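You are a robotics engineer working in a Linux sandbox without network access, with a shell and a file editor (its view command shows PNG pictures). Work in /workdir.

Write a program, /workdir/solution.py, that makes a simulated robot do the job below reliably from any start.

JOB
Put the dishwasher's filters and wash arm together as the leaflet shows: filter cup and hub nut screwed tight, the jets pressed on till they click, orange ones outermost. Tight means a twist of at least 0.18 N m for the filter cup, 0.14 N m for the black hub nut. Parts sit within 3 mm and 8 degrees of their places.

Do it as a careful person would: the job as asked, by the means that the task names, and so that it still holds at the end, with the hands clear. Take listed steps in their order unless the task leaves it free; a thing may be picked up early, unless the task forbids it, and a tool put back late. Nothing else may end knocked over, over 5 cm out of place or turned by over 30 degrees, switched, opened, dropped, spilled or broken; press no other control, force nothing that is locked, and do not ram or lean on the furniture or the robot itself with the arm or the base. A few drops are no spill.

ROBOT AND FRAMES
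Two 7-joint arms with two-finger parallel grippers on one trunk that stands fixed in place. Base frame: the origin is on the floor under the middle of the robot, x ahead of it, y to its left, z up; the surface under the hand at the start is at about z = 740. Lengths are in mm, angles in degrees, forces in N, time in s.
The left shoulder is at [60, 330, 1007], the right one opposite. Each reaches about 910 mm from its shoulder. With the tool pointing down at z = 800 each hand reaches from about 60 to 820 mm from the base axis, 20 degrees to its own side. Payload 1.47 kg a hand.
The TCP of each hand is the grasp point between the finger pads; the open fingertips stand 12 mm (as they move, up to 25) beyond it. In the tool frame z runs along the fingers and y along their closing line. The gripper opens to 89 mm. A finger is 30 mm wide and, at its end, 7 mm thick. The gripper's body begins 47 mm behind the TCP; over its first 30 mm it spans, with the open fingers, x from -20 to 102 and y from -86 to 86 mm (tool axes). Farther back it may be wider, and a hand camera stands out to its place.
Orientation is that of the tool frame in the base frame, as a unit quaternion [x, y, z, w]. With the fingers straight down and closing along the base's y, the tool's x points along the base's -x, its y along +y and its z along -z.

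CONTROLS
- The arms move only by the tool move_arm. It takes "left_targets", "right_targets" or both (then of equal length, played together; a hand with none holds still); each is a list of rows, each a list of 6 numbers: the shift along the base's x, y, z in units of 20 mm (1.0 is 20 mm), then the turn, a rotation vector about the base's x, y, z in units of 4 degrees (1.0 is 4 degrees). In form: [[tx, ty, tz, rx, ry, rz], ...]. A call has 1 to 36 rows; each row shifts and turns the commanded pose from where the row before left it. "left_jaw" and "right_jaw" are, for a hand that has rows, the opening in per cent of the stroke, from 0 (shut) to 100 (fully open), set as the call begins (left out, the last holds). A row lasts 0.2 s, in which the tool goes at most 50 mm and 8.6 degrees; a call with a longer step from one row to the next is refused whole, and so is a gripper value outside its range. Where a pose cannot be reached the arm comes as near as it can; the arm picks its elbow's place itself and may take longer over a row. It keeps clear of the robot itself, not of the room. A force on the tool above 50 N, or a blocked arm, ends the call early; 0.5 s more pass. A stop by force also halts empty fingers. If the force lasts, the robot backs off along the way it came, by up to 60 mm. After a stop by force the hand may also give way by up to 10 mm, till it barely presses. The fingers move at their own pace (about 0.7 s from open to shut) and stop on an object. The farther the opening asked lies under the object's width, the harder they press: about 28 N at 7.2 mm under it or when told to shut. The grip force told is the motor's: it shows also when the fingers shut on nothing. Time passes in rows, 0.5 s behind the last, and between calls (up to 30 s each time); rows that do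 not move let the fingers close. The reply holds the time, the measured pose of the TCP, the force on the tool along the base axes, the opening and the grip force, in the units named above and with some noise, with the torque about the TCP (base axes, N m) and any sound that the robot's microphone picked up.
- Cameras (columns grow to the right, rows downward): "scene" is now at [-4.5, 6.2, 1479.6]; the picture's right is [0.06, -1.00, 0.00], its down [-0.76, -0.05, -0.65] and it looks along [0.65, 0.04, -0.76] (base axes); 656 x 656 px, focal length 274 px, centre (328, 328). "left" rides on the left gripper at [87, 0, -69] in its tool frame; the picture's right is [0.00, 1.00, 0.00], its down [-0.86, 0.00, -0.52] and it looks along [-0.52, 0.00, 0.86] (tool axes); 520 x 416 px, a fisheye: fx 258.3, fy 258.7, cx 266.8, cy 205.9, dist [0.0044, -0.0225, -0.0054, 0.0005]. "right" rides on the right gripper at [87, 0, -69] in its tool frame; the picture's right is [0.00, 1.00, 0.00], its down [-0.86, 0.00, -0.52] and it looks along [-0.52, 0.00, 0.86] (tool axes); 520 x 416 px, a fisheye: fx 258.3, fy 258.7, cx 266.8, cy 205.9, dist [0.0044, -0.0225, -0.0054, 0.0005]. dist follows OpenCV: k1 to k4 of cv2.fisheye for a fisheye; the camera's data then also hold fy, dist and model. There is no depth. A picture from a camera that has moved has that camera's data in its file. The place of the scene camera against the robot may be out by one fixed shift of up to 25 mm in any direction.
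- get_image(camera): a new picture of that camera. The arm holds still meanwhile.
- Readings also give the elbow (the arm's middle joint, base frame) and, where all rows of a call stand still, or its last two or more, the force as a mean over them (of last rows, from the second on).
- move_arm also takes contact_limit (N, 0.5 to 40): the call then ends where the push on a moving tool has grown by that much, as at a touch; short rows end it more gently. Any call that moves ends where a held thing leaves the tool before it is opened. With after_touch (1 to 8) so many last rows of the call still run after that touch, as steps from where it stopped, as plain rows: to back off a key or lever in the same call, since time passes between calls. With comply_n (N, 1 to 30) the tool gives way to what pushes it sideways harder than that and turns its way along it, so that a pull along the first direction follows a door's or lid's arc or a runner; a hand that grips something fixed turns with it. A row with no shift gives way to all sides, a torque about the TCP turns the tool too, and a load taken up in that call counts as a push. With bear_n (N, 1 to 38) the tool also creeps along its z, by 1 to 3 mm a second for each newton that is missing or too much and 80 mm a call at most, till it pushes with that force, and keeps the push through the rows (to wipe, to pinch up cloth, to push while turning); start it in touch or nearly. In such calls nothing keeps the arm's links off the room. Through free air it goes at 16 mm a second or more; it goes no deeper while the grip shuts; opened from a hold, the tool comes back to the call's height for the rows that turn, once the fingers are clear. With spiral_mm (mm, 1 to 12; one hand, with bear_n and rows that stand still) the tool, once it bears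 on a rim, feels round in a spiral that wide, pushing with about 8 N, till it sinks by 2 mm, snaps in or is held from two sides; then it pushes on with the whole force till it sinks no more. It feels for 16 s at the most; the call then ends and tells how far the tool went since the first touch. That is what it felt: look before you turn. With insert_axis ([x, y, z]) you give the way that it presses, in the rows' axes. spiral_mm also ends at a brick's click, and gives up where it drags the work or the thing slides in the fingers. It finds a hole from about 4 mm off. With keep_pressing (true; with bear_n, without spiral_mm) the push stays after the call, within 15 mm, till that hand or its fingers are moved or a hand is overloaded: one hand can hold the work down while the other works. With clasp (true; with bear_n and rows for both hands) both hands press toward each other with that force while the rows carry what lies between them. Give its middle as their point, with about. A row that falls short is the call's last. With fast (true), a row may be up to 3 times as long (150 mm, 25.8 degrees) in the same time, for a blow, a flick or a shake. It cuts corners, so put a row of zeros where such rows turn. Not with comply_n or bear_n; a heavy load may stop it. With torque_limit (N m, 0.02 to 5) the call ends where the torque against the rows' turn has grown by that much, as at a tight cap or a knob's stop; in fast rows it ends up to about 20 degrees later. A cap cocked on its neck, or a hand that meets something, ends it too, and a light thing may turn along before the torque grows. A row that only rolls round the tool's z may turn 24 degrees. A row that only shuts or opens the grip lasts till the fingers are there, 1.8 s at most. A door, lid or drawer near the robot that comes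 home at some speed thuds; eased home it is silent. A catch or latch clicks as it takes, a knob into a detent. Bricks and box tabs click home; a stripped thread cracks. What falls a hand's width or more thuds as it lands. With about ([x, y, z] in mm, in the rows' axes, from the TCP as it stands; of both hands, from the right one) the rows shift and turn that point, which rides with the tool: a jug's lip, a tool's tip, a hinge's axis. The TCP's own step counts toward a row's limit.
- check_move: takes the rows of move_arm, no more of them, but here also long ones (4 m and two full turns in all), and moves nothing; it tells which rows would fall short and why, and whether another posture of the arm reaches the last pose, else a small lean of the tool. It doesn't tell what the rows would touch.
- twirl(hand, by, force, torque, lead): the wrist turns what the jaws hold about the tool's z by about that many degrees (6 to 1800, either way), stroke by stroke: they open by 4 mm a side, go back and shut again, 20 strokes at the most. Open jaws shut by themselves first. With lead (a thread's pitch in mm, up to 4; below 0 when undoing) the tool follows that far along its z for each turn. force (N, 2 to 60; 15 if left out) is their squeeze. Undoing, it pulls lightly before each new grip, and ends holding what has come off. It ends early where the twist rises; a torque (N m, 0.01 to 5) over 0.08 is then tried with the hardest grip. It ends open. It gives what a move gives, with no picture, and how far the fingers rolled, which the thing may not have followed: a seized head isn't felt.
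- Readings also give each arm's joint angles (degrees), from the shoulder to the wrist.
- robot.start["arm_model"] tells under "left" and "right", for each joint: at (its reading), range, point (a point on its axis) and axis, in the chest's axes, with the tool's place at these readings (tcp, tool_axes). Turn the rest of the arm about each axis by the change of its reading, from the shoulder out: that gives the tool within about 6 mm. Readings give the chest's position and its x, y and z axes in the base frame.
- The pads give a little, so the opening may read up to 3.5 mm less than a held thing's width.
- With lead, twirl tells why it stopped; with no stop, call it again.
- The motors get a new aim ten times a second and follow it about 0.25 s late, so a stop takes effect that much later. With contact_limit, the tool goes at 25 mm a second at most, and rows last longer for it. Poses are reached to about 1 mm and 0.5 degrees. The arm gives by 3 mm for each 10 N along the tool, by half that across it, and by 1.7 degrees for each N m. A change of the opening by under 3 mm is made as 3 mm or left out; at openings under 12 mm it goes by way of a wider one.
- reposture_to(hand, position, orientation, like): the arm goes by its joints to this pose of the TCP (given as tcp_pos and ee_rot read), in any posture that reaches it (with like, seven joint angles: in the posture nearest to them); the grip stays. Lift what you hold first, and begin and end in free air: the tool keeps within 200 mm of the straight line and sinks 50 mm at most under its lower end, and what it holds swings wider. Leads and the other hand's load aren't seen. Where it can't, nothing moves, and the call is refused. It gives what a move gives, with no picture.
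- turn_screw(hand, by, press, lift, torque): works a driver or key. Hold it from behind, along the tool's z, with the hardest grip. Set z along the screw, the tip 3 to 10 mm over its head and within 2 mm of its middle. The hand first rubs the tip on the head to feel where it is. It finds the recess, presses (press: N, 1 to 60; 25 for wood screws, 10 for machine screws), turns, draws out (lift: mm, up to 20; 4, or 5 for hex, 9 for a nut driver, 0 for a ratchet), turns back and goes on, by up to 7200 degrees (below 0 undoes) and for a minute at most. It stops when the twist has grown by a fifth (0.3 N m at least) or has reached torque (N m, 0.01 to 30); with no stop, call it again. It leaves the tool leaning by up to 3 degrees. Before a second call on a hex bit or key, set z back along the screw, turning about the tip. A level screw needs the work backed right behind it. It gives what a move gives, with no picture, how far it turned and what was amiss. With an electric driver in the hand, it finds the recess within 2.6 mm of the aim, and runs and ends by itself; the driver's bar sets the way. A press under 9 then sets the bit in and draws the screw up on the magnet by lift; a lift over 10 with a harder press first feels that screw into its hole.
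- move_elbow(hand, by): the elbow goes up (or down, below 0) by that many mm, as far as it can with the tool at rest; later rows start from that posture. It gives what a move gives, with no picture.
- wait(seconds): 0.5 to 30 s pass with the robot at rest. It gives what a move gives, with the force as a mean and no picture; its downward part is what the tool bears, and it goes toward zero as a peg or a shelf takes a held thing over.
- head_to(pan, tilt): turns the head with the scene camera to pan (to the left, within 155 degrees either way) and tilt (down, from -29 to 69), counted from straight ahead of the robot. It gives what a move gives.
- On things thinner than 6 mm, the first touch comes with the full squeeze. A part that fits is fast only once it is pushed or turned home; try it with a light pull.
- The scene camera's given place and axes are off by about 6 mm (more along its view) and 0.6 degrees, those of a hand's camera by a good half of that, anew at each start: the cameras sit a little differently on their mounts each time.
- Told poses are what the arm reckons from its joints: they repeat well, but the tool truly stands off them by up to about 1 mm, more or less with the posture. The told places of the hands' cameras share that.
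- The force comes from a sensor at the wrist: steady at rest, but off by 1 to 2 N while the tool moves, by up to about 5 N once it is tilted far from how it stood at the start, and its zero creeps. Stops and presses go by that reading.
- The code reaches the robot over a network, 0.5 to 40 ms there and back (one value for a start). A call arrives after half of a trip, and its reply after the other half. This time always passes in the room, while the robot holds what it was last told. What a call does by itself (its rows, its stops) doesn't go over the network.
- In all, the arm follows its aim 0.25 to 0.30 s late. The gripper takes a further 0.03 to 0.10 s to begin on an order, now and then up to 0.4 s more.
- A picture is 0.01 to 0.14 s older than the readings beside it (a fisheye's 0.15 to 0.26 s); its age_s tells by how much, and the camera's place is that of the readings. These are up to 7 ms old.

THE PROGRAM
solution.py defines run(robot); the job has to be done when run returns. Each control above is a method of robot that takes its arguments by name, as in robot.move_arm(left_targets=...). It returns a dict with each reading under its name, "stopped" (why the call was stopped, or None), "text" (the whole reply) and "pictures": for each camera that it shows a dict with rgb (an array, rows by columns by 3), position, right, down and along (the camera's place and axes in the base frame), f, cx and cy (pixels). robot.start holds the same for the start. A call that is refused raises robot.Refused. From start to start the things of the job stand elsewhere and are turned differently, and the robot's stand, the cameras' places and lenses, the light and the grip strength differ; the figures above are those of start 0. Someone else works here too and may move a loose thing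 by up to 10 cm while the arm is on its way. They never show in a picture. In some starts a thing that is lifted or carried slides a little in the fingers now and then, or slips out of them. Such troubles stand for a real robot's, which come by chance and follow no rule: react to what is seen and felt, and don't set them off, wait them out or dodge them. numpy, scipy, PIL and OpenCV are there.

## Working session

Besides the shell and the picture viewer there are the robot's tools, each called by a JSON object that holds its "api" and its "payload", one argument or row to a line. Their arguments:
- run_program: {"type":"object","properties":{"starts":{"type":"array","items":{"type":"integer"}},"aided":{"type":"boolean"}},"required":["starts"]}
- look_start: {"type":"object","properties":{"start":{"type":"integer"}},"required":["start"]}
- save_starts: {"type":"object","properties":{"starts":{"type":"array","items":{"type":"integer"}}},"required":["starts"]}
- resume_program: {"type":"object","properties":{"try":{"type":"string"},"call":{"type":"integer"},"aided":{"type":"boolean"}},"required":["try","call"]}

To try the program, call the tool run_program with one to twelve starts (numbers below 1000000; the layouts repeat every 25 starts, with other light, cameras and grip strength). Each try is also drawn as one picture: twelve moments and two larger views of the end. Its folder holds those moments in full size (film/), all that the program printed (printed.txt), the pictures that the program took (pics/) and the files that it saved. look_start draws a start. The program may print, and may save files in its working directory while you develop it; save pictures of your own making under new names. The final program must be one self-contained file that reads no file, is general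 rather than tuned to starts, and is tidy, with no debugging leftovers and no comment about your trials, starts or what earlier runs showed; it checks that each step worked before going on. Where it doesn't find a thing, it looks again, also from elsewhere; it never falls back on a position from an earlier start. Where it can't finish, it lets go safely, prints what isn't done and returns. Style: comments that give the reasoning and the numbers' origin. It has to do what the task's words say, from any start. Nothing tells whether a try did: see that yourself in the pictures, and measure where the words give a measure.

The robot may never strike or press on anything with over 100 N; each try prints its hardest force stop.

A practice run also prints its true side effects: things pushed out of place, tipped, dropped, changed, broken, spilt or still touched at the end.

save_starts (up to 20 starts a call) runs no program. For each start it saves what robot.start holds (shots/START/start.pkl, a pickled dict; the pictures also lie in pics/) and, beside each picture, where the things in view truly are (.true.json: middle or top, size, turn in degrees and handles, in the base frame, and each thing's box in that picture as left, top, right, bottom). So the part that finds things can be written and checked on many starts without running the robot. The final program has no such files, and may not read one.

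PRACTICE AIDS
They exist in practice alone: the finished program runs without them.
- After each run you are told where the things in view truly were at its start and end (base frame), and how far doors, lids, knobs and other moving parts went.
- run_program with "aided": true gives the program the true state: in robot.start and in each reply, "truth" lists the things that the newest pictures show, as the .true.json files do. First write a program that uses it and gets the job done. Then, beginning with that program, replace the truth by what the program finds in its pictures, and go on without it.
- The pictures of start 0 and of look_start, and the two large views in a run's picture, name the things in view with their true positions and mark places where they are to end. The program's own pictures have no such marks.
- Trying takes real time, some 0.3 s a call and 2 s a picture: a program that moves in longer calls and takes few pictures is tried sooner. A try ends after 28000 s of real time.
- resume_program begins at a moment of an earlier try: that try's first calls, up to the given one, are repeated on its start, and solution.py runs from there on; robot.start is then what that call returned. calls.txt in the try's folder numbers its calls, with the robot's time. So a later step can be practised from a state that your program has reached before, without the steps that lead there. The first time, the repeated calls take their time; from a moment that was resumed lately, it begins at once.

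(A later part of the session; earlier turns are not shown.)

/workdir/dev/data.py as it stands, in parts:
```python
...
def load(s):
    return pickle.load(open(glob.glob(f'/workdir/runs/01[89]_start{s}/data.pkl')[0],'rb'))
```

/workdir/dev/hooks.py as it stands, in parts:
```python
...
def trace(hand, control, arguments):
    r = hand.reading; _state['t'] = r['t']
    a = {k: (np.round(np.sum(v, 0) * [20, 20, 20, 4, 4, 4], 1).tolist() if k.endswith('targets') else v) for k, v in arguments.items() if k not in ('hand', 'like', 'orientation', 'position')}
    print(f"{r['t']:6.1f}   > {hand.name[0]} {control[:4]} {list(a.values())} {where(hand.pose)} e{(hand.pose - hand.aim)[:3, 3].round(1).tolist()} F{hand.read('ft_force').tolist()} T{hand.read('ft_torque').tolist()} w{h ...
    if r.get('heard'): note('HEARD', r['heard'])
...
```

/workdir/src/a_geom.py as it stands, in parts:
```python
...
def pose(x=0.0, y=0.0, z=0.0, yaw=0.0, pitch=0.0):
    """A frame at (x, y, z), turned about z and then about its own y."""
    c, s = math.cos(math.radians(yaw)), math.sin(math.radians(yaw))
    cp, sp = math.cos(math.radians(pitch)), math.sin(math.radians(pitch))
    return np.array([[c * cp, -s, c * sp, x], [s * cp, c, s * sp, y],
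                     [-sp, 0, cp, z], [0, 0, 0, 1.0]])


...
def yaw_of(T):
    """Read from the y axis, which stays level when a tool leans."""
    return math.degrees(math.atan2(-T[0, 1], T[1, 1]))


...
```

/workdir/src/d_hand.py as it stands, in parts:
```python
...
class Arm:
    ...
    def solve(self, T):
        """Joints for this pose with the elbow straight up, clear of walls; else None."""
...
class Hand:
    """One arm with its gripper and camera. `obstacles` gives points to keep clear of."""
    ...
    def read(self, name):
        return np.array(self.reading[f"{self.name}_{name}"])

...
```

View /tmp/a.png

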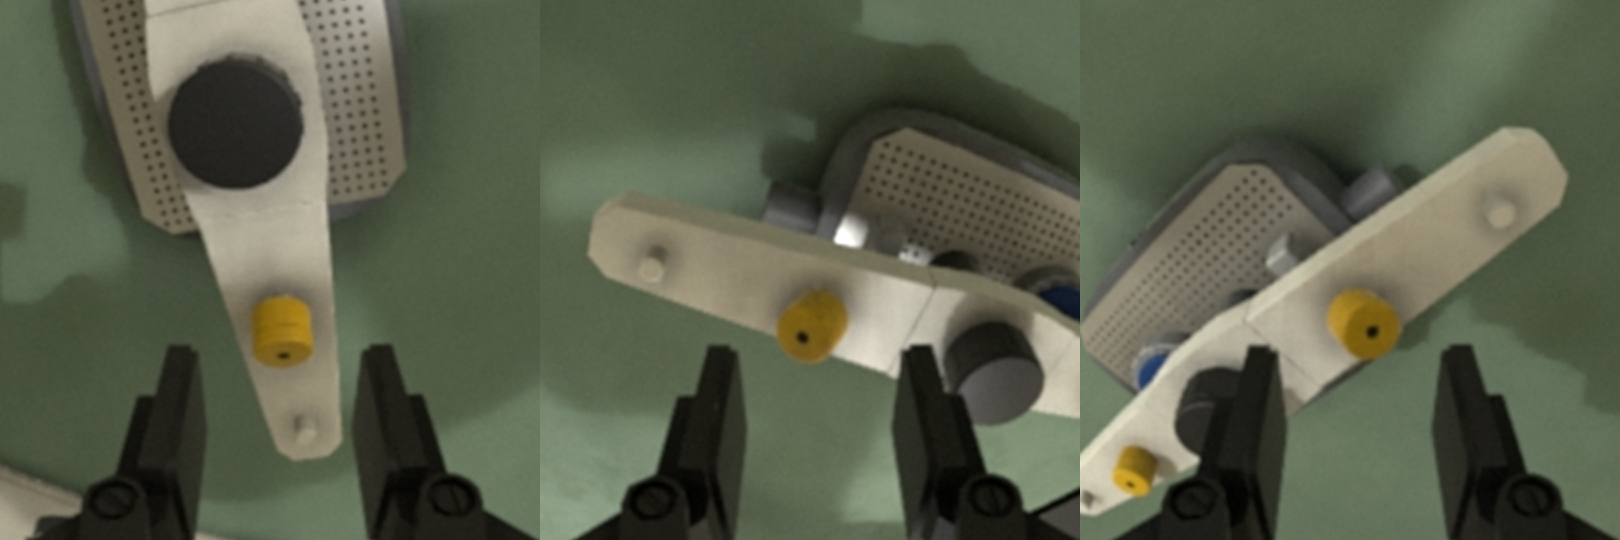

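View /tmp/b.png

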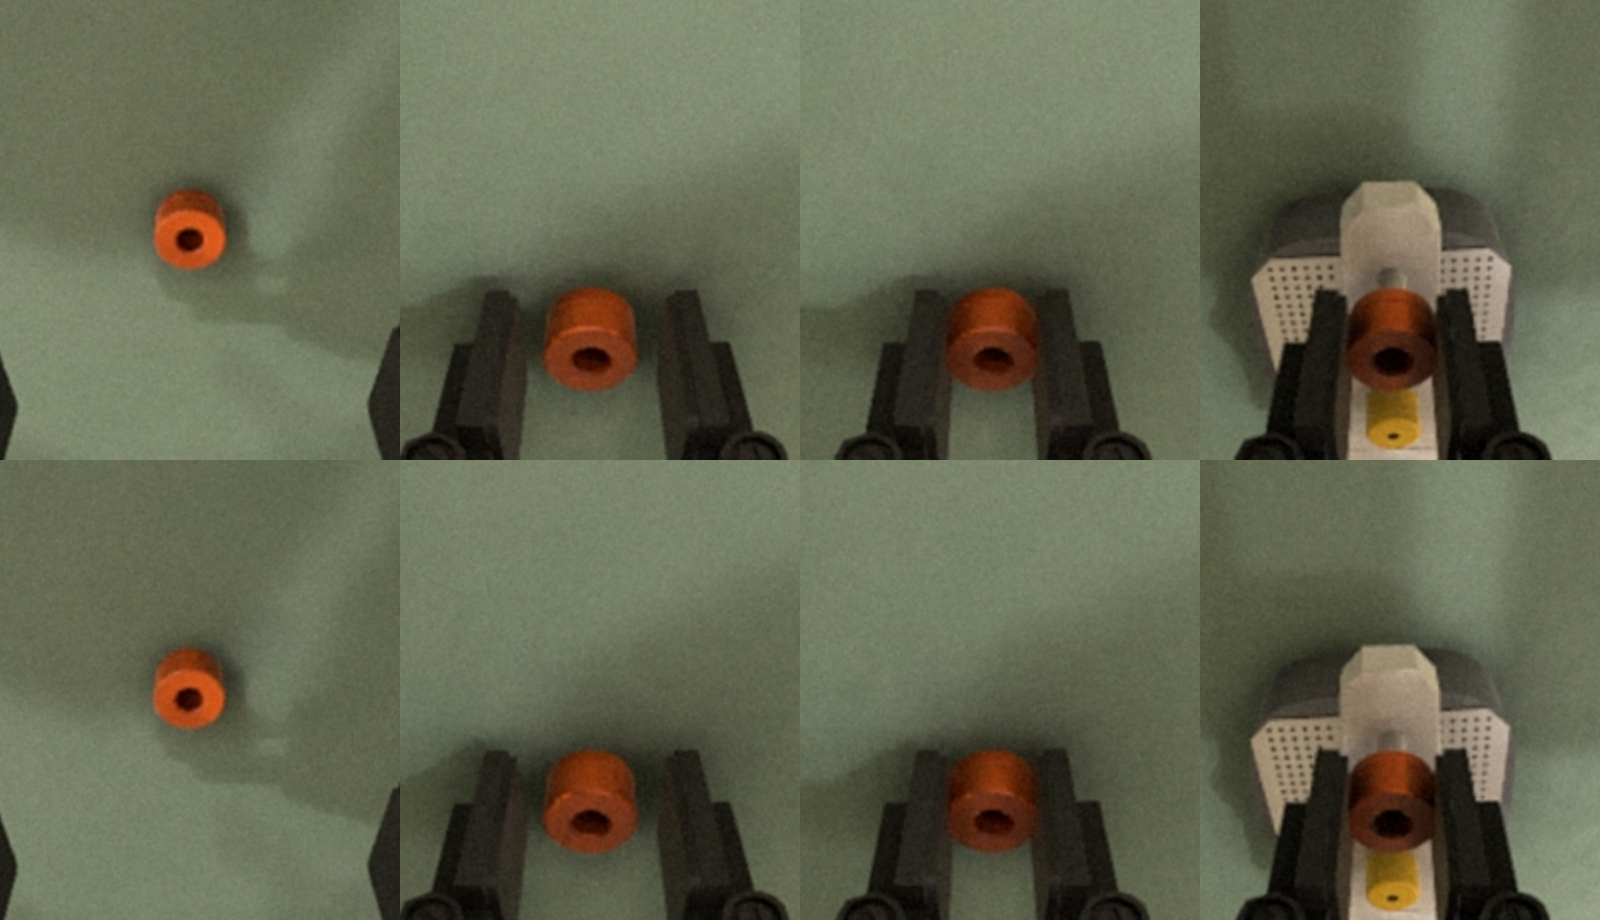

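```bash
cd /workdir && awk '$1>=889 && $1<=915' runs/030_start14/trace.txt | grep -v 'press \[' | cut -c1-190; grep -h -E 'proud|HEARD|rock ' runs/030_start{0,1,2,14}/log.txt | cut -c1-100
```

```text
 889.0   > r move [4, [0.0, 0.0, -18.0, 0.0, 0.0, 0.0]] (509.1,13.3,881.3;-145.2) e[-0.2, 0.2, -0.2] F[-0.1, 0.2, 0.2] T[-0.03, -0.02, 0.0] w17.6  
 890.0   > r wait [0.5] (509.1,13.3,881.7;-145.2) e[-0.2, 0.2, 0.2] F[-0.2, 0.2, 0.4] T[-0.04, -0.03, 0.0] w17.6  
 890.0   inhand yellow jet 0.53 across 0.58 [-1.24  0.37  0.61] [ 1.19 -0.75  0.13]
 890.0   base wash arm 0.90
 890.0 CHECKPOINT press62
 891.2   > r move [6, [0.0, 0.0, -7.5, 0.0, -0.0, -0.0]] (509.3,13.3,873.6;-145.2) e[0.0, 0.2, -0.4] F[0.1, 0.4, 0.6] T[-0.06, 0.0, 0.0] w17.6  
 892.2   > r wait [0.5] (509.3,13.3,873.7;-145.2) e[0.0, 0.2, -0.3] F[-0.2, 0.3, 0.4] T[-0.07, -0.01, 0.0] w17.6  
 892.9   > r move [6, [0.6, 0.4, -1.1, -0.6, 0.8, 0.0]] (509.8,13.7,873.0;-145.2) e[-0.1, 0.1, 0.1] F[0.1, 0.3, 0.6] T[-0.02, -0.01, 0.0] w17.6  
 893.9   > r wait [0.5] (510.0,13.6,873.0;-145.2) e[0.1, 0.0, 0.1] F[-0.3, 0.1, 0.5] T[-0.03, -0.02, 0.0] w17.6  
 894.7   > r move [6, [0.6, 0.4, -1.1, -0.6, 0.8, 0.0]] (510.5,14.1,872.1;-145.2) e[0.0, 0.1, 0.3] F[0.0, 0.8, 0.8] T[-0.1, -0.03, 0.01] w17.6  
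 895.7   > r wait [0.5] (510.5,14.0,872.0;-145.2) e[0.0, 0.0, 0.2] F[-0.2, 0.4, 0.5] T[-0.08, -0.01, 0.01] w17.6  
 896.4   > r move [6, [0.6, 0.4, -1.1, -0.6, 0.8, 0.0]] (511.8,14.0,871.2;-145.2) e[0.7, -0.4, 0.6] F[-0.2, 0.5, 0.6] T[-0.08, -0.01, 0.01] w17.6  
 897.4   > r wait [0.5] (511.5,13.9,871.1;-145.2) e[0.4, -0.5, 0.5] F[0.1, 0.6, 0.5] T[-0.06, -0.03, 0.01] w17.6  
 898.1   > r move [6, [0.6, 0.4, -1.1, -0.6, 0.8, 0.0]] (511.7,14.9,870.4;-145.2) e[0.1, 0.1, 0.9] F[-0.4, -0.1, 0.9] T[-0.06, 0.0, 0.01] w17.6  
 899.1   > r wait [0.5] (511.8,14.9,870.3;-145.2) e[0.2, 0.1, 0.8] F[-0.4, 0.0, 0.8] T[-0.05, -0.01, 0.01] w17.6  
 899.9   > r move [6, [0.6, 0.4, -1.2, -0.6, 0.8, 0.0]] (512.1,15.4,869.5;-145.2) e[-0.1, 0.2, 1.2] F[-0.7, -0.1, 3.7] T[-0.09, 0.02, 0.01] w17.6  
 900.9   > r wait [0.5] (512.1,15.4,869.5;-145.2) e[-0.1, 0.2, 1.2] F[-0.5, 0.0, 3.5] T[-0.07, 0.0, 0.01] w17.6  
 900.9   rock 5 [-0.5  0.   3.5]
 902.0   > r move [[-0.1, 0.0, -1.5, 0.0, 0.0, 0.0]] (512.1,15.4,869.4;-145.2) e[-0.0, 0.2, 2.6] F[-1.1, -0.6, 4.3] T[-0.08, 0.02, 0.01] w17.6  
 903.1   > r move [[-0.2, -0.1, -1.5, 0.0, 0.0, 0.0]] (512.2,15.4,869.1;-145.2) e[0.3, 0.3, 3.8] F[-2.5, -1.6, 7.4] T[-0.13, 0.07, 0.01] w17.6  
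 904.2   > r move [[-0.4, -0.2, -1.5, 0.0, 0.0, 0.0]] (512.2,15.4,869.0;-145.2) e[0.6, 0.5, 5.2] F[-3.3, -2.2, 9.3] T[-0.16, 0.11, 0.01] w17.6  
 904.2   proud 0.66 [-3.3 -2.2  9.3]
 905.4   > r move [[-0.5, -0.3, -1.5, 0.0, 0.0, 0.0]] (512.1,15.4,869.0;-145.2) e[1.0, 0.8, 6.7] F[-1.8, -1.0, 11.3] T[-0.13, 0.09, 0.0] w17.6  
 906.5   > r move [[-0.3, -0.2, -1.5, 0.0, 0.0, 0.0]] (512.1,15.2,868.8;-145.2) e[1.3, 0.8, 8.0] F[-1.9, -1.1, 12.2] T[-0.1, 0.12, -0.02] w17.6  
 907.6   > r move [[-0.3, -0.2, -1.5, 0.0, 0.0, 0.0]] (512.1,15.8,868.1;-145.2) e[1.6, 1.6, 8.8] F[-0.8, -0.7, 12.5] T[-0.11, 0.06, 0.0] w17.6  
 908.8   > r move [[-0.1, -0.1, -1.5, 0.0, 0.0, 0.0]] (512.2,15.8,867.6;-145.2) e[1.8, 1.7, 9.8] F[-0.9, -0.3, 13.6] T[-0.07, 0.06, -0.01] w17.6  
 909.9   > r move [[-0.1, -0.0, -1.5, 0.0, 0.0, 0.0]] (512.6,15.9,867.0;-145.2) e[2.3, 1.8, 10.7] F[-1.3, -0.7, 15.1] T[-0.11, 0.07, 0.01] w17.6  
 911.0   > r move [[-0.2, -0.1, -1.5, 0.0, 0.0, 0.0]] (512.6,16.0,866.6;-145.3) e[2.5, 2.0, 11.8] F[-1.1, -1.0, 16.7] T[-0.12, 0.07, 0.01] w17.6  
 912.2   > r move [[-0.2, -0.2, -1.5, 0.0, 0.0, 0.0]] (513.3,16.6,865.0;-145.2) e[3.4, 2.8, 11.7] F[-0.5, -0.4, 16.4] T[-0.13, 0.05, 0.0] w17.6  
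 913.3   > r move [[-0.1, -0.1, -1.5, 0.0, 0.0, 0.0]] (513.5,16.6,864.5;-145.3) e[3.7, 2.8, 12.7] F[-0.8, 0.1, 17.9] T[-0.11, 0.08, -0.02] w17.6  
 914.4   > r move [[-0.1, 0.0, -1.5, 0.0, 0.0, 0.0]] (513.3,16.7,864.3;-145.2) e[3.6, 2.9, 14.0] F[-0.4, -0.2, 19.2] T[-0.1, 0.05, 0.01] w17.6  
1008.8   rock 5 [-0.2 -0.5  2.7]
1014.5   proud -0.49 [-0.8  0.2  9.5]
1056.3   rock 5 [-0.3  0.6  3.6]
1069.9 HEARD snap
1139.9   rock 5 [-0.8 -0.7  3.4]
1144.4   proud 0.81 [-2.1 -0.5 10.3]
1183.3   rock 4 [-0.6 -0.1  2.7]
1200.3 HEARD snap
1415.7   rock 4 [-0.4 -1.   3.8]
1420.3   proud 2.82 [-0.3 -0.4  9.2]
 789.2   rock 6 [1.2 0.  3.5]
 793.8   proud -0.04 [-0.4  0.3  9.8]
 833.0   rock 4 [ 0.1 -0.5  2.6]
 848.9 HEARD snap
 918.5   rock 5 [-0.6 -1.4  2.9]
 924.2   proud -0.04 [-1.4 -0.6 10.9]
 964.5   rock 4 [-1.  -0.8  3.5]
 977.1 HEARD snap
1048.7   rock 5 [ 0.5 -0.3  2.7]
1055.5   proud -2.25 [ 0.1 -0.2  9.8]
1061.2 HEARD snap
1158.4   rock 6 [ 0.2 -0.6  3.5]
1162.9   proud -1.39 [-0.2 -0.4  9.3]
1204.1   rock 5 [-0.1 -1.2  2.8]
1217.9 HEARD snap
 890.8   rock 5 [-0.1 -0.6  2.8]
 895.3   proud -1.06 [-1.1  1.6  9.2]
 937.9   rock 4 [-0.5  0.5  3.6]
 948.0 HEARD snap
1020.1   rock 6 [-0.2 -0.7  3.6]
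1023.5   proud 0.56 [-0.5 -1.6  9.7]
1067.0   rock 3 [ 0.6 -1.5  4.4]
1079.4 HEARD snap
1156.5   rock 6 [ 0.3 -0.6  4.6]
1159.9   proud -0.93 [-0.2 -0.1  9.2]
1195.9   rock 5 [ 0.2 -0.1  3.4]
1212.8 HEARD snap
1326.8   rock 6 [ 1.5 -1.9  3.8]
1331.3   proud -2.33 [ 0.9 -1.6  9.3]
1338.1 HEARD snap
 788.1   rock 5 [0.3 0.6 2.7]
 792.6   proud -0.84 [-1.  -0.1 10.8]
 824.9   rock 3 [0.9 0.9 3.1]
 836.2 HEARD snap
 900.9   rock 5 [-0.5  0.   3.5]
 904.2   proud 0.66 [-3.3 -2.2  9.3]
```

```bash
cd /workdir && grep -h -E 'TROUBLE' runs/030_start*/log.txt | cut -c1-140; for s in 0; do grep -n -E 'TROUBLE|HEARD|taken' runs/030_start$s/log.txt | cut -c1-140; done
```

```text
 240.0 TROUBLE the screen has slid in the fingers
 278.7 TROUBLE the screen is no longer in the fingers
1244.6 TROUBLE the orange jet is no longer in the fingers
1423.3 TROUBLE the orange jet missed its peg
1425.0 TROUBLE the orange jet is no longer in the fingers
1574.4 TROUBLE the orange jet has slid in the fingers
 932.9 TROUBLE the yellow jet is not where it was
1060.0 TROUBLE the yellow jet is not where it was
1185.6 TROUBLE the yellow jet is not where it was
1313.4 TROUBLE the yellow jet is not where it was
 409.1 TROUBLE the strainer stopped 12 mm above its seat
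 587.1 TROUBLE the wash arm stopped 16 mm above its seat
 270.0 TROUBLE the screen stopped 33 mm above its seat
 355.4 TROUBLE the filter cup is not where it was
 614.4 TROUBLE the strainer stopped 13 mm above its seat
 675.5 TROUBLE the strainer stopped 13 mm above its seat
 735.9 TROUBLE the strainer stopped 13 mm above its seat
 799.3 TROUBLE the strainer stopped 12 mm above its seat
   0.0 TROUBLE the right hand has no clear way to [ 310. -370. 1060.]
   0.0 TROUBLE the right hand has no clear way to [ 310. -370. 1060.]
   0.0 TROUBLE the right hand has no clear way to [ 310. -370. 1060.]
   0.0 TROUBLE the right hand has no clear way to [ 310. -370. 1060.]
   2.8 TROUBLE the right hand has no clear way to [ 310. -370. 1060.]
   2.8 TROUBLE the right hand has no clear way to [ 310. -370. 1060.]
   2.8 TROUBLE the right hand has no clear way to [ 310. -370. 1060.]
   2.8 TROUBLE the right hand has no clear way to [ 310. -370. 1060.]
9: 193.4   taken sump width 25.50 off [-0.23 -0.    0.26]
16: 239.0   taken screen width 36.10 off [-0.02 -0.   -0.05]
18: 240.0 TROUBLE the screen has slid in the fingers
23: 276.0   taken screen width 36.10 off [-0.2   0.    0.14]
25: 278.7 TROUBLE the screen is no longer in the fingers
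31: 422.6   taken screen width 36.10 off [ 0.33 -0.    0.1 ]
44: 476.9   taken filter cup width 48.00 off [0.39 0.   0.89]
64: 579.3   taken strainer width 7.90 off [0.18 0.   0.16]
77: 630.3   taken bearing ring width 26.80 off [-0.23  0.    0.24]
90: 686.7   taken wash arm width 44.00 off [ 0.33 -0.   -0.06]
95: 724.7   taken wash arm width 44.00 off [-0.02  0.    0.24]
109: 775.1   taken hub nut width 31.90 off [0.53 0.   0.52]
114: 813.8   taken hub nut width 31.90 off [-0.12  0.    0.38]
142: 991.0   taken yellow jet width 17.60 off [-0.1   0.    0.04]
154:1069.9 HEARD snap
168:1120.8   taken yellow jet width 17.60 off [ 0.61 -0.   -0.11]
180:1200.3 HEARD snap
191:1240.5   taken orange jet width 22.00 off [ 0.16 -0.    0.18]
193:1244.6 TROUBLE the orange jet is no longer in the fingers
204:1399.8   taken orange jet width 21.60 off [0.62 0.   0.07]
211:1423.3 TROUBLE the orange jet missed its peg
212:1425.0 TROUBLE the orange jet is no longer in the fingers
223:1568.3   taken orange jet width 20.90 off [-0.06 -0.    0.1 ]
226:1574.4 TROUBLE the orange jet has slid in the fingers
```

```bash
cd /workdir && awk '($1>=274 && $1<=281) || ($1>=1238 && $1<=1246) || ($1>=1418 && $1<=1427)|| ($1>=1566 && $1<=1580)' runs/030_start0/trace.txt | grep -v 'press \[' | cut -c1-230; grep -E 'stock' runs/030_start0/log.txt | sed -e "s/.*'hub nut'/nut/" | cut -c1-400; grep -l -E 'slid|no longer' runs/*/log.txt | tr '\n' ' '
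```

```text
 275.0   > l move [[0.0, 0.0, 0.0, 0.0, 0.0, 0.0], 0.0] (522.1,110.9,769.4;-89.6) e[0.1, 0.1, 0.1] F[0.2, 0.0, 0.1] T[0.02, 0.04, 0.0] w36.1  
 276.0   > l wait [0.5] (522.0,111.0,769.4;-89.6) e[-0.0, 0.2, 0.1] F[0.1, 0.0, -0.1] T[-0.03, -0.03, 0.01] w36.1  
 276.0   taken screen width 36.10 off [-0.2   0.    0.14]
 277.0   > l wait [0.5] (522.0,110.9,769.3;-89.6) e[-0.0, 0.1, 0.0] F[-0.2, 0.0, -0.2] T[-0.03, -0.07, 0.01] w36.1  
 277.0   inhand screen 0.93 across 0.88 [-1.09  0.14 -0.16] [-0.01  0.96 -0.12]
 278.7   > l move [[-0.0, 0.1, 30.0, -0.2, -0.0, 0.0]] (522.0,111.3,799.5;-89.6) e[0.0, 0.0, 0.0] F[-0.1, 0.0, -0.3] T[-0.01, -0.02, -0.01] w2.4 stopped in row 4 (left hand): the held thing left the tool; the comman 
 278.7 TROUBLE the screen is no longer in the fingers
 279.7   > l move [[0.0, 0.0, 0.0, 0.0, 0.0, 0.0], 16.216216216216218] (522.1,111.4,799.5;-89.6) e[0.1, 0.1, 0.0] F[0.2, 0.1, -0.1] T[-0.03, 0.03, -0.01] w14.1  
1238.5   > r wait [0.5] (615.0,-257.2,768.7;70.6) e[-0.1, 0.2, 0.2] F[0.0, 0.5, -0.1] T[-0.05, -0.02, 0.0] w34.1  
1238.5   measure orange jet 1 0.60 (615.5,-256.4,739.3;25.8) change [ 0.4   1.02 -0.   -0.   -0.   -0.02]
1239.5   > r move [[0.0, 0.0, 0.0, 0.0, 0.0, 0.0], 0.0] (615.0,-257.2,768.7;70.6) e[-0.1, 0.2, 0.2] F[0.1, 0.3, -0.4] T[-0.02, -0.01, 0.0] w22.0  
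1240.5   > r wait [0.5] (615.0,-257.2,768.7;70.6) e[-0.1, 0.2, 0.2] F[0.2, 0.3, -0.3] T[-0.02, 0.01, 0.0] w22.0  
1240.5   taken orange jet width 22.00 off [ 0.16 -0.    0.18]
1241.5   > r wait [0.5] (615.0,-257.2,768.7;70.6) e[-0.1, 0.2, 0.2] F[0.1, 0.3, -0.5] T[-0.01, -0.01, -0.01] w22.0  
1241.5   inhand orange jet 0.82 across 0.57 [-1.76  0.06  0.97] [0.23 0.2  0.03]
1242.8   > r move [[-0.1, 0.2, 30.2, -0.2, -0.1, -0.2]] (615.0,-257.6,798.6;70.6) e[0.0, -0.4, -0.1] F[0.0, 0.4, -0.8] T[-0.04, -0.02, 0.0] w22.0  
1244.0   > r repo [] (502.8,-153.0,800.2;70.6) e[-0.2, -0.1, 0.7] F[0.1, 0.5, -0.3] T[-0.04, -0.02, -0.01] w22.0  
1244.6   > r move [4, [0.0, 0.0, -34.0, 0.0, 0.0, 0.0]] (502.4,-153.0,797.1;70.7) e[0.0, 0.0, 0.0] F[0.1, 0.4, -0.5] T[-0.04, -0.01, 0.0] w0.0 stopped in row 1 (right hand): the held thing left the tool; the comma 
1244.6 TROUBLE the orange jet is no longer in the fingers
1245.5   > r move [[0.0, 0.0, 0.0, 0.0, 0.0, 0.0], 13.513513513513514] (502.4,-153.0,797.1;70.7) e[0.0, 0.0, 0.0] F[-0.3, 0.1, -0.5] T[0.01, -0.06, -0.01] w12.1  
1418.0   > l move [[0.0, -0.1, -1.5, 0.0, 0.0, 0.0]] (671.5,156.9,866.7;77.5) e[1.0, 0.6, 4.2] F[-0.5, -0.5, 7.2] T[0.01, -0.02, 0.02] w21.6  
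1419.1   > l move [[-0.1, -0.1, -1.5, 0.0, 0.0, 0.0]] (671.8,156.8,866.4;77.5) e[1.3, 0.6, 5.4] F[-0.8, -0.6, 8.6] T[0.04, -0.04, 0.02] w21.6  
1420.3   > l move [[-0.1, -0.1, -1.5, 0.0, 0.0, 0.0]] (671.8,156.7,866.3;77.5) e[1.5, 0.6, 6.8] F[-0.3, -0.4, 9.2] T[0.06, -0.04, 0.02] w21.6  
1420.3   proud 2.82 [-0.3 -0.4  9.2]
1421.2   > l move [[1.5, 0.6, 6.8, -0.0, -0.5, 0.2]] (671.6,156.7,867.1;77.5) e[-0.2, 0.0, 0.8] F[-0.8, -2.3, 3.1] T[0.03, -0.06, 0.01] w21.6  
1423.3   > l move [[-0.3, 2.5, 37.4, -3.9, 1.4, -0.1]] (671.4,159.3,904.0;77.4) e[-0.1, 0.1, 0.3] F[-0.3, -0.1, 0.0] T[0.0, -0.05, 0.02] w21.6  
1423.3 TROUBLE the orange jet missed its peg
1425.0   > l repo [] (435.4,-60.7,799.3;23.0) e[0.0, 0.0, 0.0] F[-0.1, 0.1, 0.2] T[-0.01, -0.03, 0.01] w0.0 stopped (left hand): the held thing left the tool; the commanded pose  
1425.0 TROUBLE the orange jet is no longer in the fingers
1426.8   > l move [[0.0, 0.0, 0.0, 0.0, 0.0, 0.0], 13.513513513513514] (436.5,-61.7,799.4;23.0) e[1.1, -1.0, 0.1] F[-0.5, -0.4, 0.4] T[0.05, -0.08, 0.02] w12.1  
1566.1   > l wait [0.5] (441.1,-59.9,769.4;17.2) e[-0.1, 0.2, -0.0] F[-0.4, -0.5, 0.5] T[0.08, -0.07, 0.02] w34.1  
1566.1   measure orange jet 1 0.57 (442.2,-59.6,740.1;17.2) change [ 0.94  0.54 -0.   -0.    0.    0.03]
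1567.3   > l move [[0.0, 0.0, 0.0, 0.0, 0.0, 0.0], 0.0] (441.1,-59.9,769.5;17.2) e[-0.1, 0.2, 0.1] F[-0.6, -0.4, 0.6] T[0.06, -0.1, 0.03] w20.9  
1568.3   > l wait [0.5] (441.1,-59.9,769.5;17.2) e[-0.1, 0.2, 0.1] F[-0.6, -0.7, 0.6] T[0.1, -0.09, 0.02] w20.9  
1568.3   taken orange jet width 20.90 off [-0.06 -0.    0.1 ]
1569.3   > l wait [0.5] (441.1,-59.9,769.5;17.2) e[-0.1, 0.2, 0.1] F[-0.4, -0.4, 0.5] T[0.06, -0.08, 0.02] w20.9  
1569.3   inhand orange jet 0.75 across 0.73 [-1.98  0.36  1.04] [ 0.37  0.4  -0.02]
1570.6   > l move [[-0.1, 0.2, 30.1, -0.0, 0.0, 0.0]] (441.3,-59.5,799.8;17.2) e[0.2, 0.4, 0.3] F[-0.3, -0.4, 0.1] T[0.05, -0.05, 0.01] w20.9  
1572.0   > l repo [] (670.8,161.1,899.4;76.9) e[0.2, 1.4, 0.0] F[-0.2, -0.1, 0.2] T[0.02, -0.03, 0.03] w20.9  
1573.4   > l move [4, [0.0, 0.0, -18.0, 0.0, 0.0, 0.0]] (670.3,159.9,881.1;76.9) e[-0.3, 0.2, -0.3] F[-0.3, -0.5, 0.4] T[0.07, -0.05, 0.02] w20.9  
1574.4   > l wait [0.5] (670.3,159.9,881.3;76.9) e[-0.3, 0.2, -0.1] F[-0.4, -0.5, 0.3] T[0.06, -0.07, 0.02] w20.9  
1574.4   inhand orange jet 0.57 across 1.28 [-0.56  1.18 -0.15] [0.92 0.78 0.01]
1574.4 TROUBLE the orange jet has slid in the fingers
1576.6   > l repo [] (441.4,-58.8,849.8;17.1) e[0.3, 1.1, -0.2] F[-0.4, -0.3, 0.5] T[0.04, -0.07, 0.01] w20.9  
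1578.2   > l repo [] (441.4,-59.4,799.5;17.1) e[0.3, 0.5, 0.0] F[-0.4, -0.3, 0.5] T[0.04, -0.06, 0.01] w20.9  
nut, '(714.8,-400.2,739.5;-3.6)')] missing []
nut, '(714.8,-400.2,739.6;-4.6)')] missing []
nut, '(695.6,272.5,838.9;79.3)'), ('yellow jet', '(682.3,212.4,835.7;77.3)'), ('yellow jet', '(709.3,333.1,836.8;77.3)'), ('orange jet', '(592.7,-172.0,739.7;-17.0)'), ('orange jet', '(435.2,-62.6,740.4;-10.7)')] missing []
nut, '(695.7,272.6,838.7;79.4)'), ('yellow jet', '(682.3,211.1,835.8;77.4)'), ('yellow jet', '(709.2,331.8,836.9;77.3)'), ('orange jet', '(592.7,-172.2,739.7;-13.5)'), ('orange jet', '(441.7,-60.5,740.2;9.8)')] missing []
runs/024_start8/log.txt runs/028_start8/log.txt runs/030_start0/log.txt 
```

```bash
cd /workdir && ls shots | tr '\n' ' '; cat > /tmp/t.py <<'E'
import pickle,glob
for f in ('a_geom','b_parts','c_vision','d_hand','e_plan'): exec(compile(open(f'/workdir/src/{f}.py').read(),f,'exec'))
np.set_printoptions(suppress=True,linewidth=200,precision=1)
class R: pass
for p in sorted(glob.glob('/workdir/shots/*/start.pkl'),key=lambda p:int(p.split('/')[-2])):
    r=R(); r.start=pickle.load(open(p,'rb'))
    out=[]
    for n in ('left','right'):
        h=Hand(r,n,lambda w: np.zeros((0,3)))
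        out.append((h.pose[:3,3].round().tolist(), round(yaw_of(h.pose)), h.arm.solve(h.pose) is not None, h.read('joint angles')[6]))
    print(p.split('/')[-2], out)
print(h.arm.limits)
E
python /tmp/t.py; grep -E 'slid|no longer' runs/02[48]_start8/log.txt
```

```text
0 1 10 11 12 13 14 15 16 17 18 19 2 20 21 22 23 24 3 4 5 6 7 8 9 0 [([425.0, 182.0, 1041.0], 0, True, np.float64(-153.9)), ([416.0, -203.0, 1035.0], 0, True, np.float64(-138.7))]
1 [([366.0, 139.0, 1080.0], 0, True, np.float64(-141.2)), ([434.0, -160.0, 1020.0], 0, True, np.float64(-140.6))]
2 [([431.0, 168.0, 997.0], 0, True, np.float64(-153.4)), ([388.0, -252.0, 1105.0], 0, True, np.float64(-139.3))]
3 [([431.0, 170.0, 1074.0], 0, True, np.float64(-153.4)), ([408.0, -218.0, 1090.0], 0, True, np.float64(-139.4))]
4 [([436.0, 155.0, 1019.0], 0, True, np.float64(-152.5)), ([464.0, -264.0, 1021.0], 0, False, np.float64(-143.1))]
5 [([380.0, 571.0, 1069.0], 0, True, np.float64(140.8)), ([423.0, -187.0, 1062.0], 0, True, np.float64(-139.0))]
6 [([446.0, 124.0, 1042.0], 0, True, np.float64(-150.4)), ([454.0, -305.0, 1010.0], 0, False, np.float64(-154.2))]
7 [([432.0, 168.0, 1074.0], 0, True, np.float64(-153.2)), ([468.0, -275.0, 996.0], 0, False, np.float64(-153.6))]
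8 [([388.0, 54.0, 1057.0], 0, True, np.float64(-141.0)), ([401.0, -231.0, 1082.0], 0, True, np.float64(-139.1))]
9 [([460.0, 226.0, 996.0], 0, True, np.float64(-161.1)), ([378.0, -105.0, 1072.0], 0, True, np.float64(-141.7))]
10 [([433.0, 164.0, 1038.0], 0, True, np.float64(-152.9)), ([420.0, -195.0, 1032.0], 0, True, np.float64(-138.8))]
11 [([354.0, 602.0, 1032.0], 0, True, np.float64(135.1)), ([374.0, -121.0, 1069.0], 0, True, np.float64(-138.0))]
12 [([352.0, 173.0, 1102.0], 0, True, np.float64(-138.8)), ([433.0, -165.0, 1038.0], 0, True, np.float64(-140.3))]
13 [([322.0, 633.0, 1020.0], 0, True, np.float64(135.1)), ([441.0, -139.0, 1028.0], 0, True, np.float64(-141.8))]
14 [([388.0, 50.0, 1059.0], 0, True, np.float64(-140.7)), ([401.0, -232.0, 1035.0], 0, True, np.float64(-138.1))]
15 [([375.0, 113.0, 1098.0], 0, True, np.float64(-138.7)), ([403.0, -228.0, 1038.0], 0, True, np.float64(-138.1))]
16 [([418.0, 197.0, 1063.0], 0, True, np.float64(-143.7)), ([447.0, -120.0, 1019.0], 0, True, np.float64(-150.2))]
17 [([396.0, 547.0, 1096.0], 0, True, np.float64(147.5)), ([497.0, -304.0, 1006.0], 0, False, np.float64(-160.6))]
18 [([502.0, 59.0, 1027.0], 0, True, np.float64(-145.7)), ([394.0, -242.0, 1094.0], 0, True, np.float64(-139.2))]
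19 [([478.0, 221.0, 1002.0], 0, True, np.float64(-163.1)), ([438.0, -149.0, 1014.0], 0, True, np.float64(-141.4))]
20 [([417.0, 201.0, 1051.0], 0, True, np.float64(-136.3)), ([381.0, -90.0, 1060.0], 0, True, np.float64(-141.5))]
21 [([450.0, 110.0, 1036.0], 0, True, np.float64(-150.8)), ([449.0, -325.0, 1052.0], 0, False, np.float64(-158.8))]
22 [([482.0, 98.0, 1073.0], 0, True, np.float64(-151.1)), ([431.0, -308.0, 1007.0], 0, False, np.float64(-150.5))]
23 [([452.0, 100.0, 1013.0], 0, True, np.float64(-149.7)), ([357.0, -295.0, 1100.0], 0, False, np.float64(-137.7))]
24 [([370.0, 129.0, 1086.0], 0, True, np.float64(-138.6)), ([573.0, -307.0, 1003.0], 0, False, np.float64(-148.6))]
[[-175.  175.]
 [-116.  118.]
 [-175.  175.]
 [  -3.  181.]
 [-175.  175.]
 [ -95.  178.]
 [-175.  175.]]
runs/024_start8/log.txt: 497.0 TROUBLE the bearing ring has slid in the fingers
runs/024_start8/log.txt: 560.1 TROUBLE the bearing ring has slid in the fingers
runs/024_start8/log.txt: 623.8 TROUBLE the bearing ring has slid in the fingers
runs/024_start8/log.txt: 690.7 TROUBLE the bearing ring has slid in the fingers
runs/028_start8/log.txt:1694.2 EXP the orange jet has slid in the fingers
```

```bash
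cd /workdir && cat > /tmp/p.py <<'E'
import re,sys,numpy as np
np.set_printoptions(suppress=True,linewidth=220,precision=1)
for run in sys.argv[1:]:
    L=open(f'runs/{run}/trace.txt').read().split('\n'); cur=None
    for l in L:
        if 'CHECKPOINT press' in l: print(run,l.split()[-1])
        if ' rock ' in l: cur=[last]
        m=re.search(r'\(([-\d.]+),([-\d.]+),([-\d.]+);([-\d.]+)\) e.*F\[(.*?)\]',l)
        if m:
            last=[float(m.group(i)) for i in (1,2,3,4)]+[float(x) for x in m.group(5).split(',')]
            if cur is not None:
                if re.search(r'-1\.5, 0\.0, 0\.0, 0\.0',l): cur.append(last)
                else:
                    a=np.array(cur); yaw=np.radians(a[0,3]); c,s=np.cos(yaw),np.sin(yaw)
                    print('   Fz',a[:,6]); print('   dz',a[:,2]-a[0,2]); print('   Fa',a[:,4]*c+a[:,5]*s); print('   da',(a[:,0]-a[0,0])*c+(a[:,1]-a[0,1])*s); cur=None
        if 'proud' in l or 'snap' in l and 'HEARD' in l: print('  ',l[6:60])
        if re.search(r'measure (yellow|orange) jet 3 .*,8\d\d\.\d;',l): print('  ',l[6:140])
E
python /tmp/p.py 030_start1 030_start2 | cut -c1-150
```

```text
030_start1 press-62
      proud -0.04 [-0.4  0.3  9.8]
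   Fz [ 3.5  4.8  6.3  8.7  9.8  9.8 12.2 13.6 14.6 15.9 17.3 19.4]
   dz [ 0.  -0.2 -0.6 -0.8 -0.9 -2.  -2.2 -2.4 -3.2 -3.3 -3.6 -4.1]
   Fa [ 0.8 -0.1  0.8  0.6 -0.1  0.8  0.5 -0.3  0.7  0.4  0.2 -0.6]
   da [ 0.   0.1 -0.1  0.   0.2  0.4  0.4  0.5  0.6  0.6  0.6  0.8]
      measure yellow jet 3 0.87 (599.6,56.9,840.1;48.6) change [ 0.12  0.35 -0.62 -0.6   1.12  0.  ]
    HEARD snap
   Fz [ 2.6  3.9  5.   7.2  8.9 10.2 12.4 13.7 16.  17.4 18.4 20.7 21.7 22.8 20.1]
   dz [ 0.  -0.1 -0.3 -0.6 -0.8 -0.9 -1.1 -1.2 -1.3 -1.4 -1.5 -1.7 -1.8 -2.  -5.6]
   Fa [-0.3 -0.2 -0.4 -0.4 -0.2 -0.8 -0.2 -0.9 -0.3 -0.4 -0.5 -1.  -0.6 -0.5  0.3]
   da [ 0.  -0.   0.1  0.2  0.3  0.3  0.2  0.2  0.4  0.3  0.3  0.4  0.3  0.3  0.3]
      measure yellow jet 3 0.81 (602.7,54.6,835.9;51.9) change [ 0.27 -0.03 -0.97 -2.78  1.75 -0.03]
      measure yellow jet 3 0.88 (602.7,54.8,835.8;51.9) change [ 0.03  0.19 -0.11  0.4   0.03  0.01]
030_start1 press62
      proud -0.04 [-1.4 -0.6 10.9]
   Fz [ 2.9  4.1  6.2  7.6  8.5 10.9 12.1 14.  12.9 13.3 14.9 16.2 17.8 18.2]
   dz [ 0.  -0.5 -0.6 -0.7 -0.7 -0.8 -1.  -1.4 -3.4 -3.8 -4.  -4.3 -5.1 -5.4]
   Fa [-1.5 -1.3 -1.5 -1.6 -0.9 -1.3 -1.6 -0.9 -0.6 -0.4 -0.9 -1.1 -0.4 -0.5]
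   da [ 0.  -0.4 -0.2 -0.3 -0.3 -0.3 -0.4 -0.3 -0.  -0.3 -0.2 -0.2  0.1  0.2]
      measure yellow jet 3 0.72 (679.8,152.4,839.8;51.1) change [ 0.25 -0.1  -0.88 -5.28  3.42 -0.2 ]
    HEARD snap
   Fz [ 3.5  4.6  6.8  8.   9.1 11.5 12.5 13.4 14.9 16.  16.1 15.9]
   dz [ 0.  -0.1 -0.3 -0.5 -0.6 -0.7 -0.8 -1.  -1.2 -2.8 -4.5 -5.8]
   Fa [-0.9 -0.5 -0.5 -0.5 -1.2 -0.9 -0.3 -1.2 -2.  -2.8 -2.8 -2.5]
   da [ 0.   0.1 -0.2 -0.5 -0.5 -0.5 -0.9 -1.4 -1.7 -3.7 -3.9 -4.4]
      measure yellow jet 3 0.74 (681.8,150.7,836.3;48.8) change [ 0.6   0.24 -0.79  3.43 -4.45  0.05]
      measure yellow jet 3 0.74 (681.7,150.7,836.2;49.1) change [-0.05 -0.03 -0.08  0.08 -0.06  0.28]
030_start1 press-116
      proud -2.25 [ 0.1 -0.2  9.8]
    HEARD snap
   Fz [ 2.7  3.4  4.8  5.8  7.2  8.2  9.8 10.6 11.7 13.1 14.4 12.7]
   dz [ 0.  -0.2 -1.3 -1.5 -2.  -2.2 -3.2 -3.5 -3.8 -4.1 -4.9 -8.3]
   Fa [ 0.1  0.4  0.3  0.2  0.  -0.6 -0.1 -0.2  0.1 -0.  -0.2  0.4]
   da [0.  0.  0.3 0.2 0.3 0.3 0.7 0.7 0.7 0.7 0.9 1.2]
      measure orange jet 3 0.62 (568.2,13.6,837.0;50.7) change [ 0.26 -0.47 -0.04 -0.52 -0.75 -0.03]
      measure orange jet 3 0.62 (568.1,13.6,836.9;50.6) change [-0.05  0.04 -0.08  0.41  0.18 -0.16]
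030_start1 press116
      proud -1.39 [-0.2 -0.4  9.3]
   Fz [ 3.5  5.1  6.5  7.8  9.3 10.6 11.3 12.8 14.  14.9 17.1 18.5]
   dz [ 0.  -0.5 -1.  -1.3 -1.8 -1.8 -2.2 -3.  -3.3 -3.6 -4.3 -4.6]
   Fa [ 0.3  0.3  0.4  0.5  0.4  0.5  0.4  0.6  0.  -0.1 -0.1 -0.3]
   da [-0.   0.2  0.3  0.1  0.1  0.2  0.1  0.1  0.1  0.1  0.1  0.1]
      measure orange jet 3 0.78 (571.1,11.1,840.9;-127.2) change [ 0.1  -0.33 -0.18  0.07 -1.83 -0.02]
    HEARD snap
   Fz [ 2.8  4.5  6.7  8.   9.3 11.7 13.2 14.2 15.5 18.  19.3 20.6 18.4]
   dz [ 0.  -0.3 -1.  -1.2 -1.1 -1.4 -1.4 -1.5 -1.7 -1.9 -2.3 -2.5 -6.2]
   Fa [ 1.   0.9  0.3  1.   1.   0.4  0.5  0.5  0.5  0.6  0.6  0.6 -0. ]
   da [-0.   0.1  0.1  0.   0.2  0.2  0.1  0.1  0.1  0.1  0.1  0.  -0.1]
      measure orange jet 3 0.82 (573.2,9.6,836.8;-125.8) change [-0.13 -0.4  -0.48  0.25  2.26 -0.03]
      measure orange jet 3 0.81 (573.2,9.6,836.8;-125.8) change [ 0.03 -0.01  0.01  0.08 -0.15  0.05]
030_start2 press-62
      proud -1.06 [-1.1  1.6  9.2]
   Fz [ 2.8  4.3  6.1  7.5  9.2 10.4 13.5 13.7 15.  16.4 17.1 18.7]
   dz [ 0.  -1.  -1.5 -1.9 -2.2 -2.4 -2.8 -3.9 -4.  -4.8 -4.9 -5.7]
   Fa [-0.5 -0.2  1.2  1.9  1.9  1.1  2.7  2.7  2.9  1.5  1.4  1.3]
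   da [ 0.  -0.4 -0.6 -0.6 -0.7 -0.6 -0.8 -0.6 -0.6 -1.1 -1.1 -1.4]
      measure yellow jet 3 0.78 (437.0,-38.0,840.2;118.1) change [-0.57  0.04 -1.13  0.93  6.   -0.13]
    HEARD snap
   Fz [ 3.6  5.4  7.   9.7 11.3 13.3 14.  15.7 19.  15.3]
   dz [ 0.  -0.2 -0.4 -0.9 -1.3 -1.6 -1.9 -2.1 -2.4 -5.7]
   Fa [-0.2  0.1 -0.1  0.7  0.9  1.4 -0.6 -0.1  1.1 -0.3]
   da [-0.  -0.1 -0.2 -0.5 -1.2 -2.  -2.2 -2.3 -2.7 -3.2]
      measure yellow jet 3 0.88 (439.8,-35.6,836.2;120.8) change [-0.44  0.55 -0.65 -1.94  1.07  0.03]
      measure yellow jet 3 0.86 (439.7,-35.6,836.2;120.8) change [-0.06 -0.01 -0.   -0.07  0.2   0.09]
030_start2 press62
      proud 0.56 [-0.5 -1.6  9.7]
   Fz [ 3.6  4.9  6.7  9.7 10.9 12.5 14.4 15.  15.9 16.8 18.  19.4]
   dz [ 0.  -0.2 -0.3 -0.4 -0.5 -0.6 -1.4 -2.5 -2.9 -3.8 -4.4 -5.3]
   Fa [-0.5 -1.4 -1.2 -1.1 -1.7 -2.1 -1.  -0.8 -0.2 -0.4  0.1 -0.4]
   da [ 0.   0.  -0.1 -0.1  0.  -0.   0.2  0.5  0.6  0.4  0.7  1.1]
      measure yellow jet 3 0.61 (376.6,71.5,840.5;119.8) change [-0.87  0.71 -0.59 -8.65 -4.45  0.27]
    HEARD snap
   Fz [ 4.4  6.5  9.6 10.2 11.5 12.6 13.3 15.1 18.2 22.2 23.1 19.1]
   dz [ 0.  -0.2 -0.9 -1.1 -1.3 -1.6 -2.3 -2.8 -2.8 -3.2 -3.3 -7.3]
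   Fa [-1.6 -1.1  0.  -1.3 -0.9 -1.6 -3.3 -2.9 -0.   1.8  0.8 -1.6]
   da [ 0.  -0.4 -1.8 -2.2 -2.5 -3.5 -4.6 -5.3 -5.4 -5.6 -5.4 -5.6]
      measure yellow jet 3 0.84 (378.5,70.2,836.4;118.7) change [ 0.54 -0.58 -0.32  0.4   0.83 -0.  ]
      measure yellow jet 3 0.88 (378.5,70.3,836.5;118.9) change [ 0.02  0.02  0.02 -0.02  0.06  0.21]
030_start2 press-116
      proud -0.93 [-0.2 -0.1  9.2]
   Fz [ 4.6  5.2  7.2  9.2 10.6 12.1 13.4 14.9 16.2 18.1]
   dz [ 0.  -0.4 -0.6 -1.3 -1.5 -1.9 -2.1 -3.2 -3.4 -3.8]
   Fa [ 0.7 -0.1  0.2 -0.   0.   0.7  0.8  0.1  0.1 -0. ]
   da [ 0.   0.1  0.1  0.2  0.2 -0.  -0.1 -0.2 -0.2 -0.2]
      measure orange jet 3 0.80 (469.4,-81.2,841.6;121.7) change [ 0.19 -0.2   0.48  0.68  0.98  0.01]
    HEARD snap
   Fz [ 3.4  4.7  6.3  9.1 10.9 12.3 13.9 16.8 18.5 19.6 21.3 23.5 25.  26.1 27.6 24.4]
   dz [ 0.  -0.2 -0.5 -0.7 -0.9 -1.  -1.1 -1.4 -1.8 -2.  -2.6 -3.  -3.2 -3.5 -3.8 -7.3]
   Fa [-0.2  1.   0.5  0.5  0.5 -0.1  0.6  0.6  0.1  0.1  0.7 -0.2  0.2  0.1 -0.6  0.4]
   da [ 0.  -0.1  0.   0.   0.   0.1 -0.  -0.2 -0.2 -0.1 -0.2 -0.1 -0.1 -0.2 -0.3  0.4]
      measure orange jet 3 0.72 (473.9,-78.1,836.4;124.4) change [ 0.01 -0.24 -0.3  -1.99  1.79 -0.01]
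      measure orange jet 3 0.73 (473.9,-78.1,836.4;124.5) change [-0.02 -0.02  0.01 -0.3   0.32  0.1 ]
030_start2 press116
      proud -2.33 [ 0.9 -1.6  9.3]
    HEARD snap
   Fz [ 3.8  4.9  6.5  8.3  9.3 10.5 12.3 13.4 14.9 16.8 13.2]
   dz [ 0.  -0.4 -1.1 -1.6 -2.2 -2.7 -3.1 -3.6 -3.9 -4.3 -7.8]
   Fa [ 2.4  2.2  1.4  1.3  1.8  1.4  0.9  0.8  0.3  0.1 -0.4]
   da [0.  0.  0.1 0.1 0.5 0.5 0.6 0.5 0.5 0.2 0.2]
      measure orange jet 3 0.67 (477.9,-75.5,836.7;-53.3) change [ 0.02 -0.45 -0.31 -1.18  1.68 -0.03]
      measure orange jet 3 0.65 (477.8,-75.5,836.6;-53.2) change [-0.07 -0.03 -0.03 -0.13  0.3   0.14]
```

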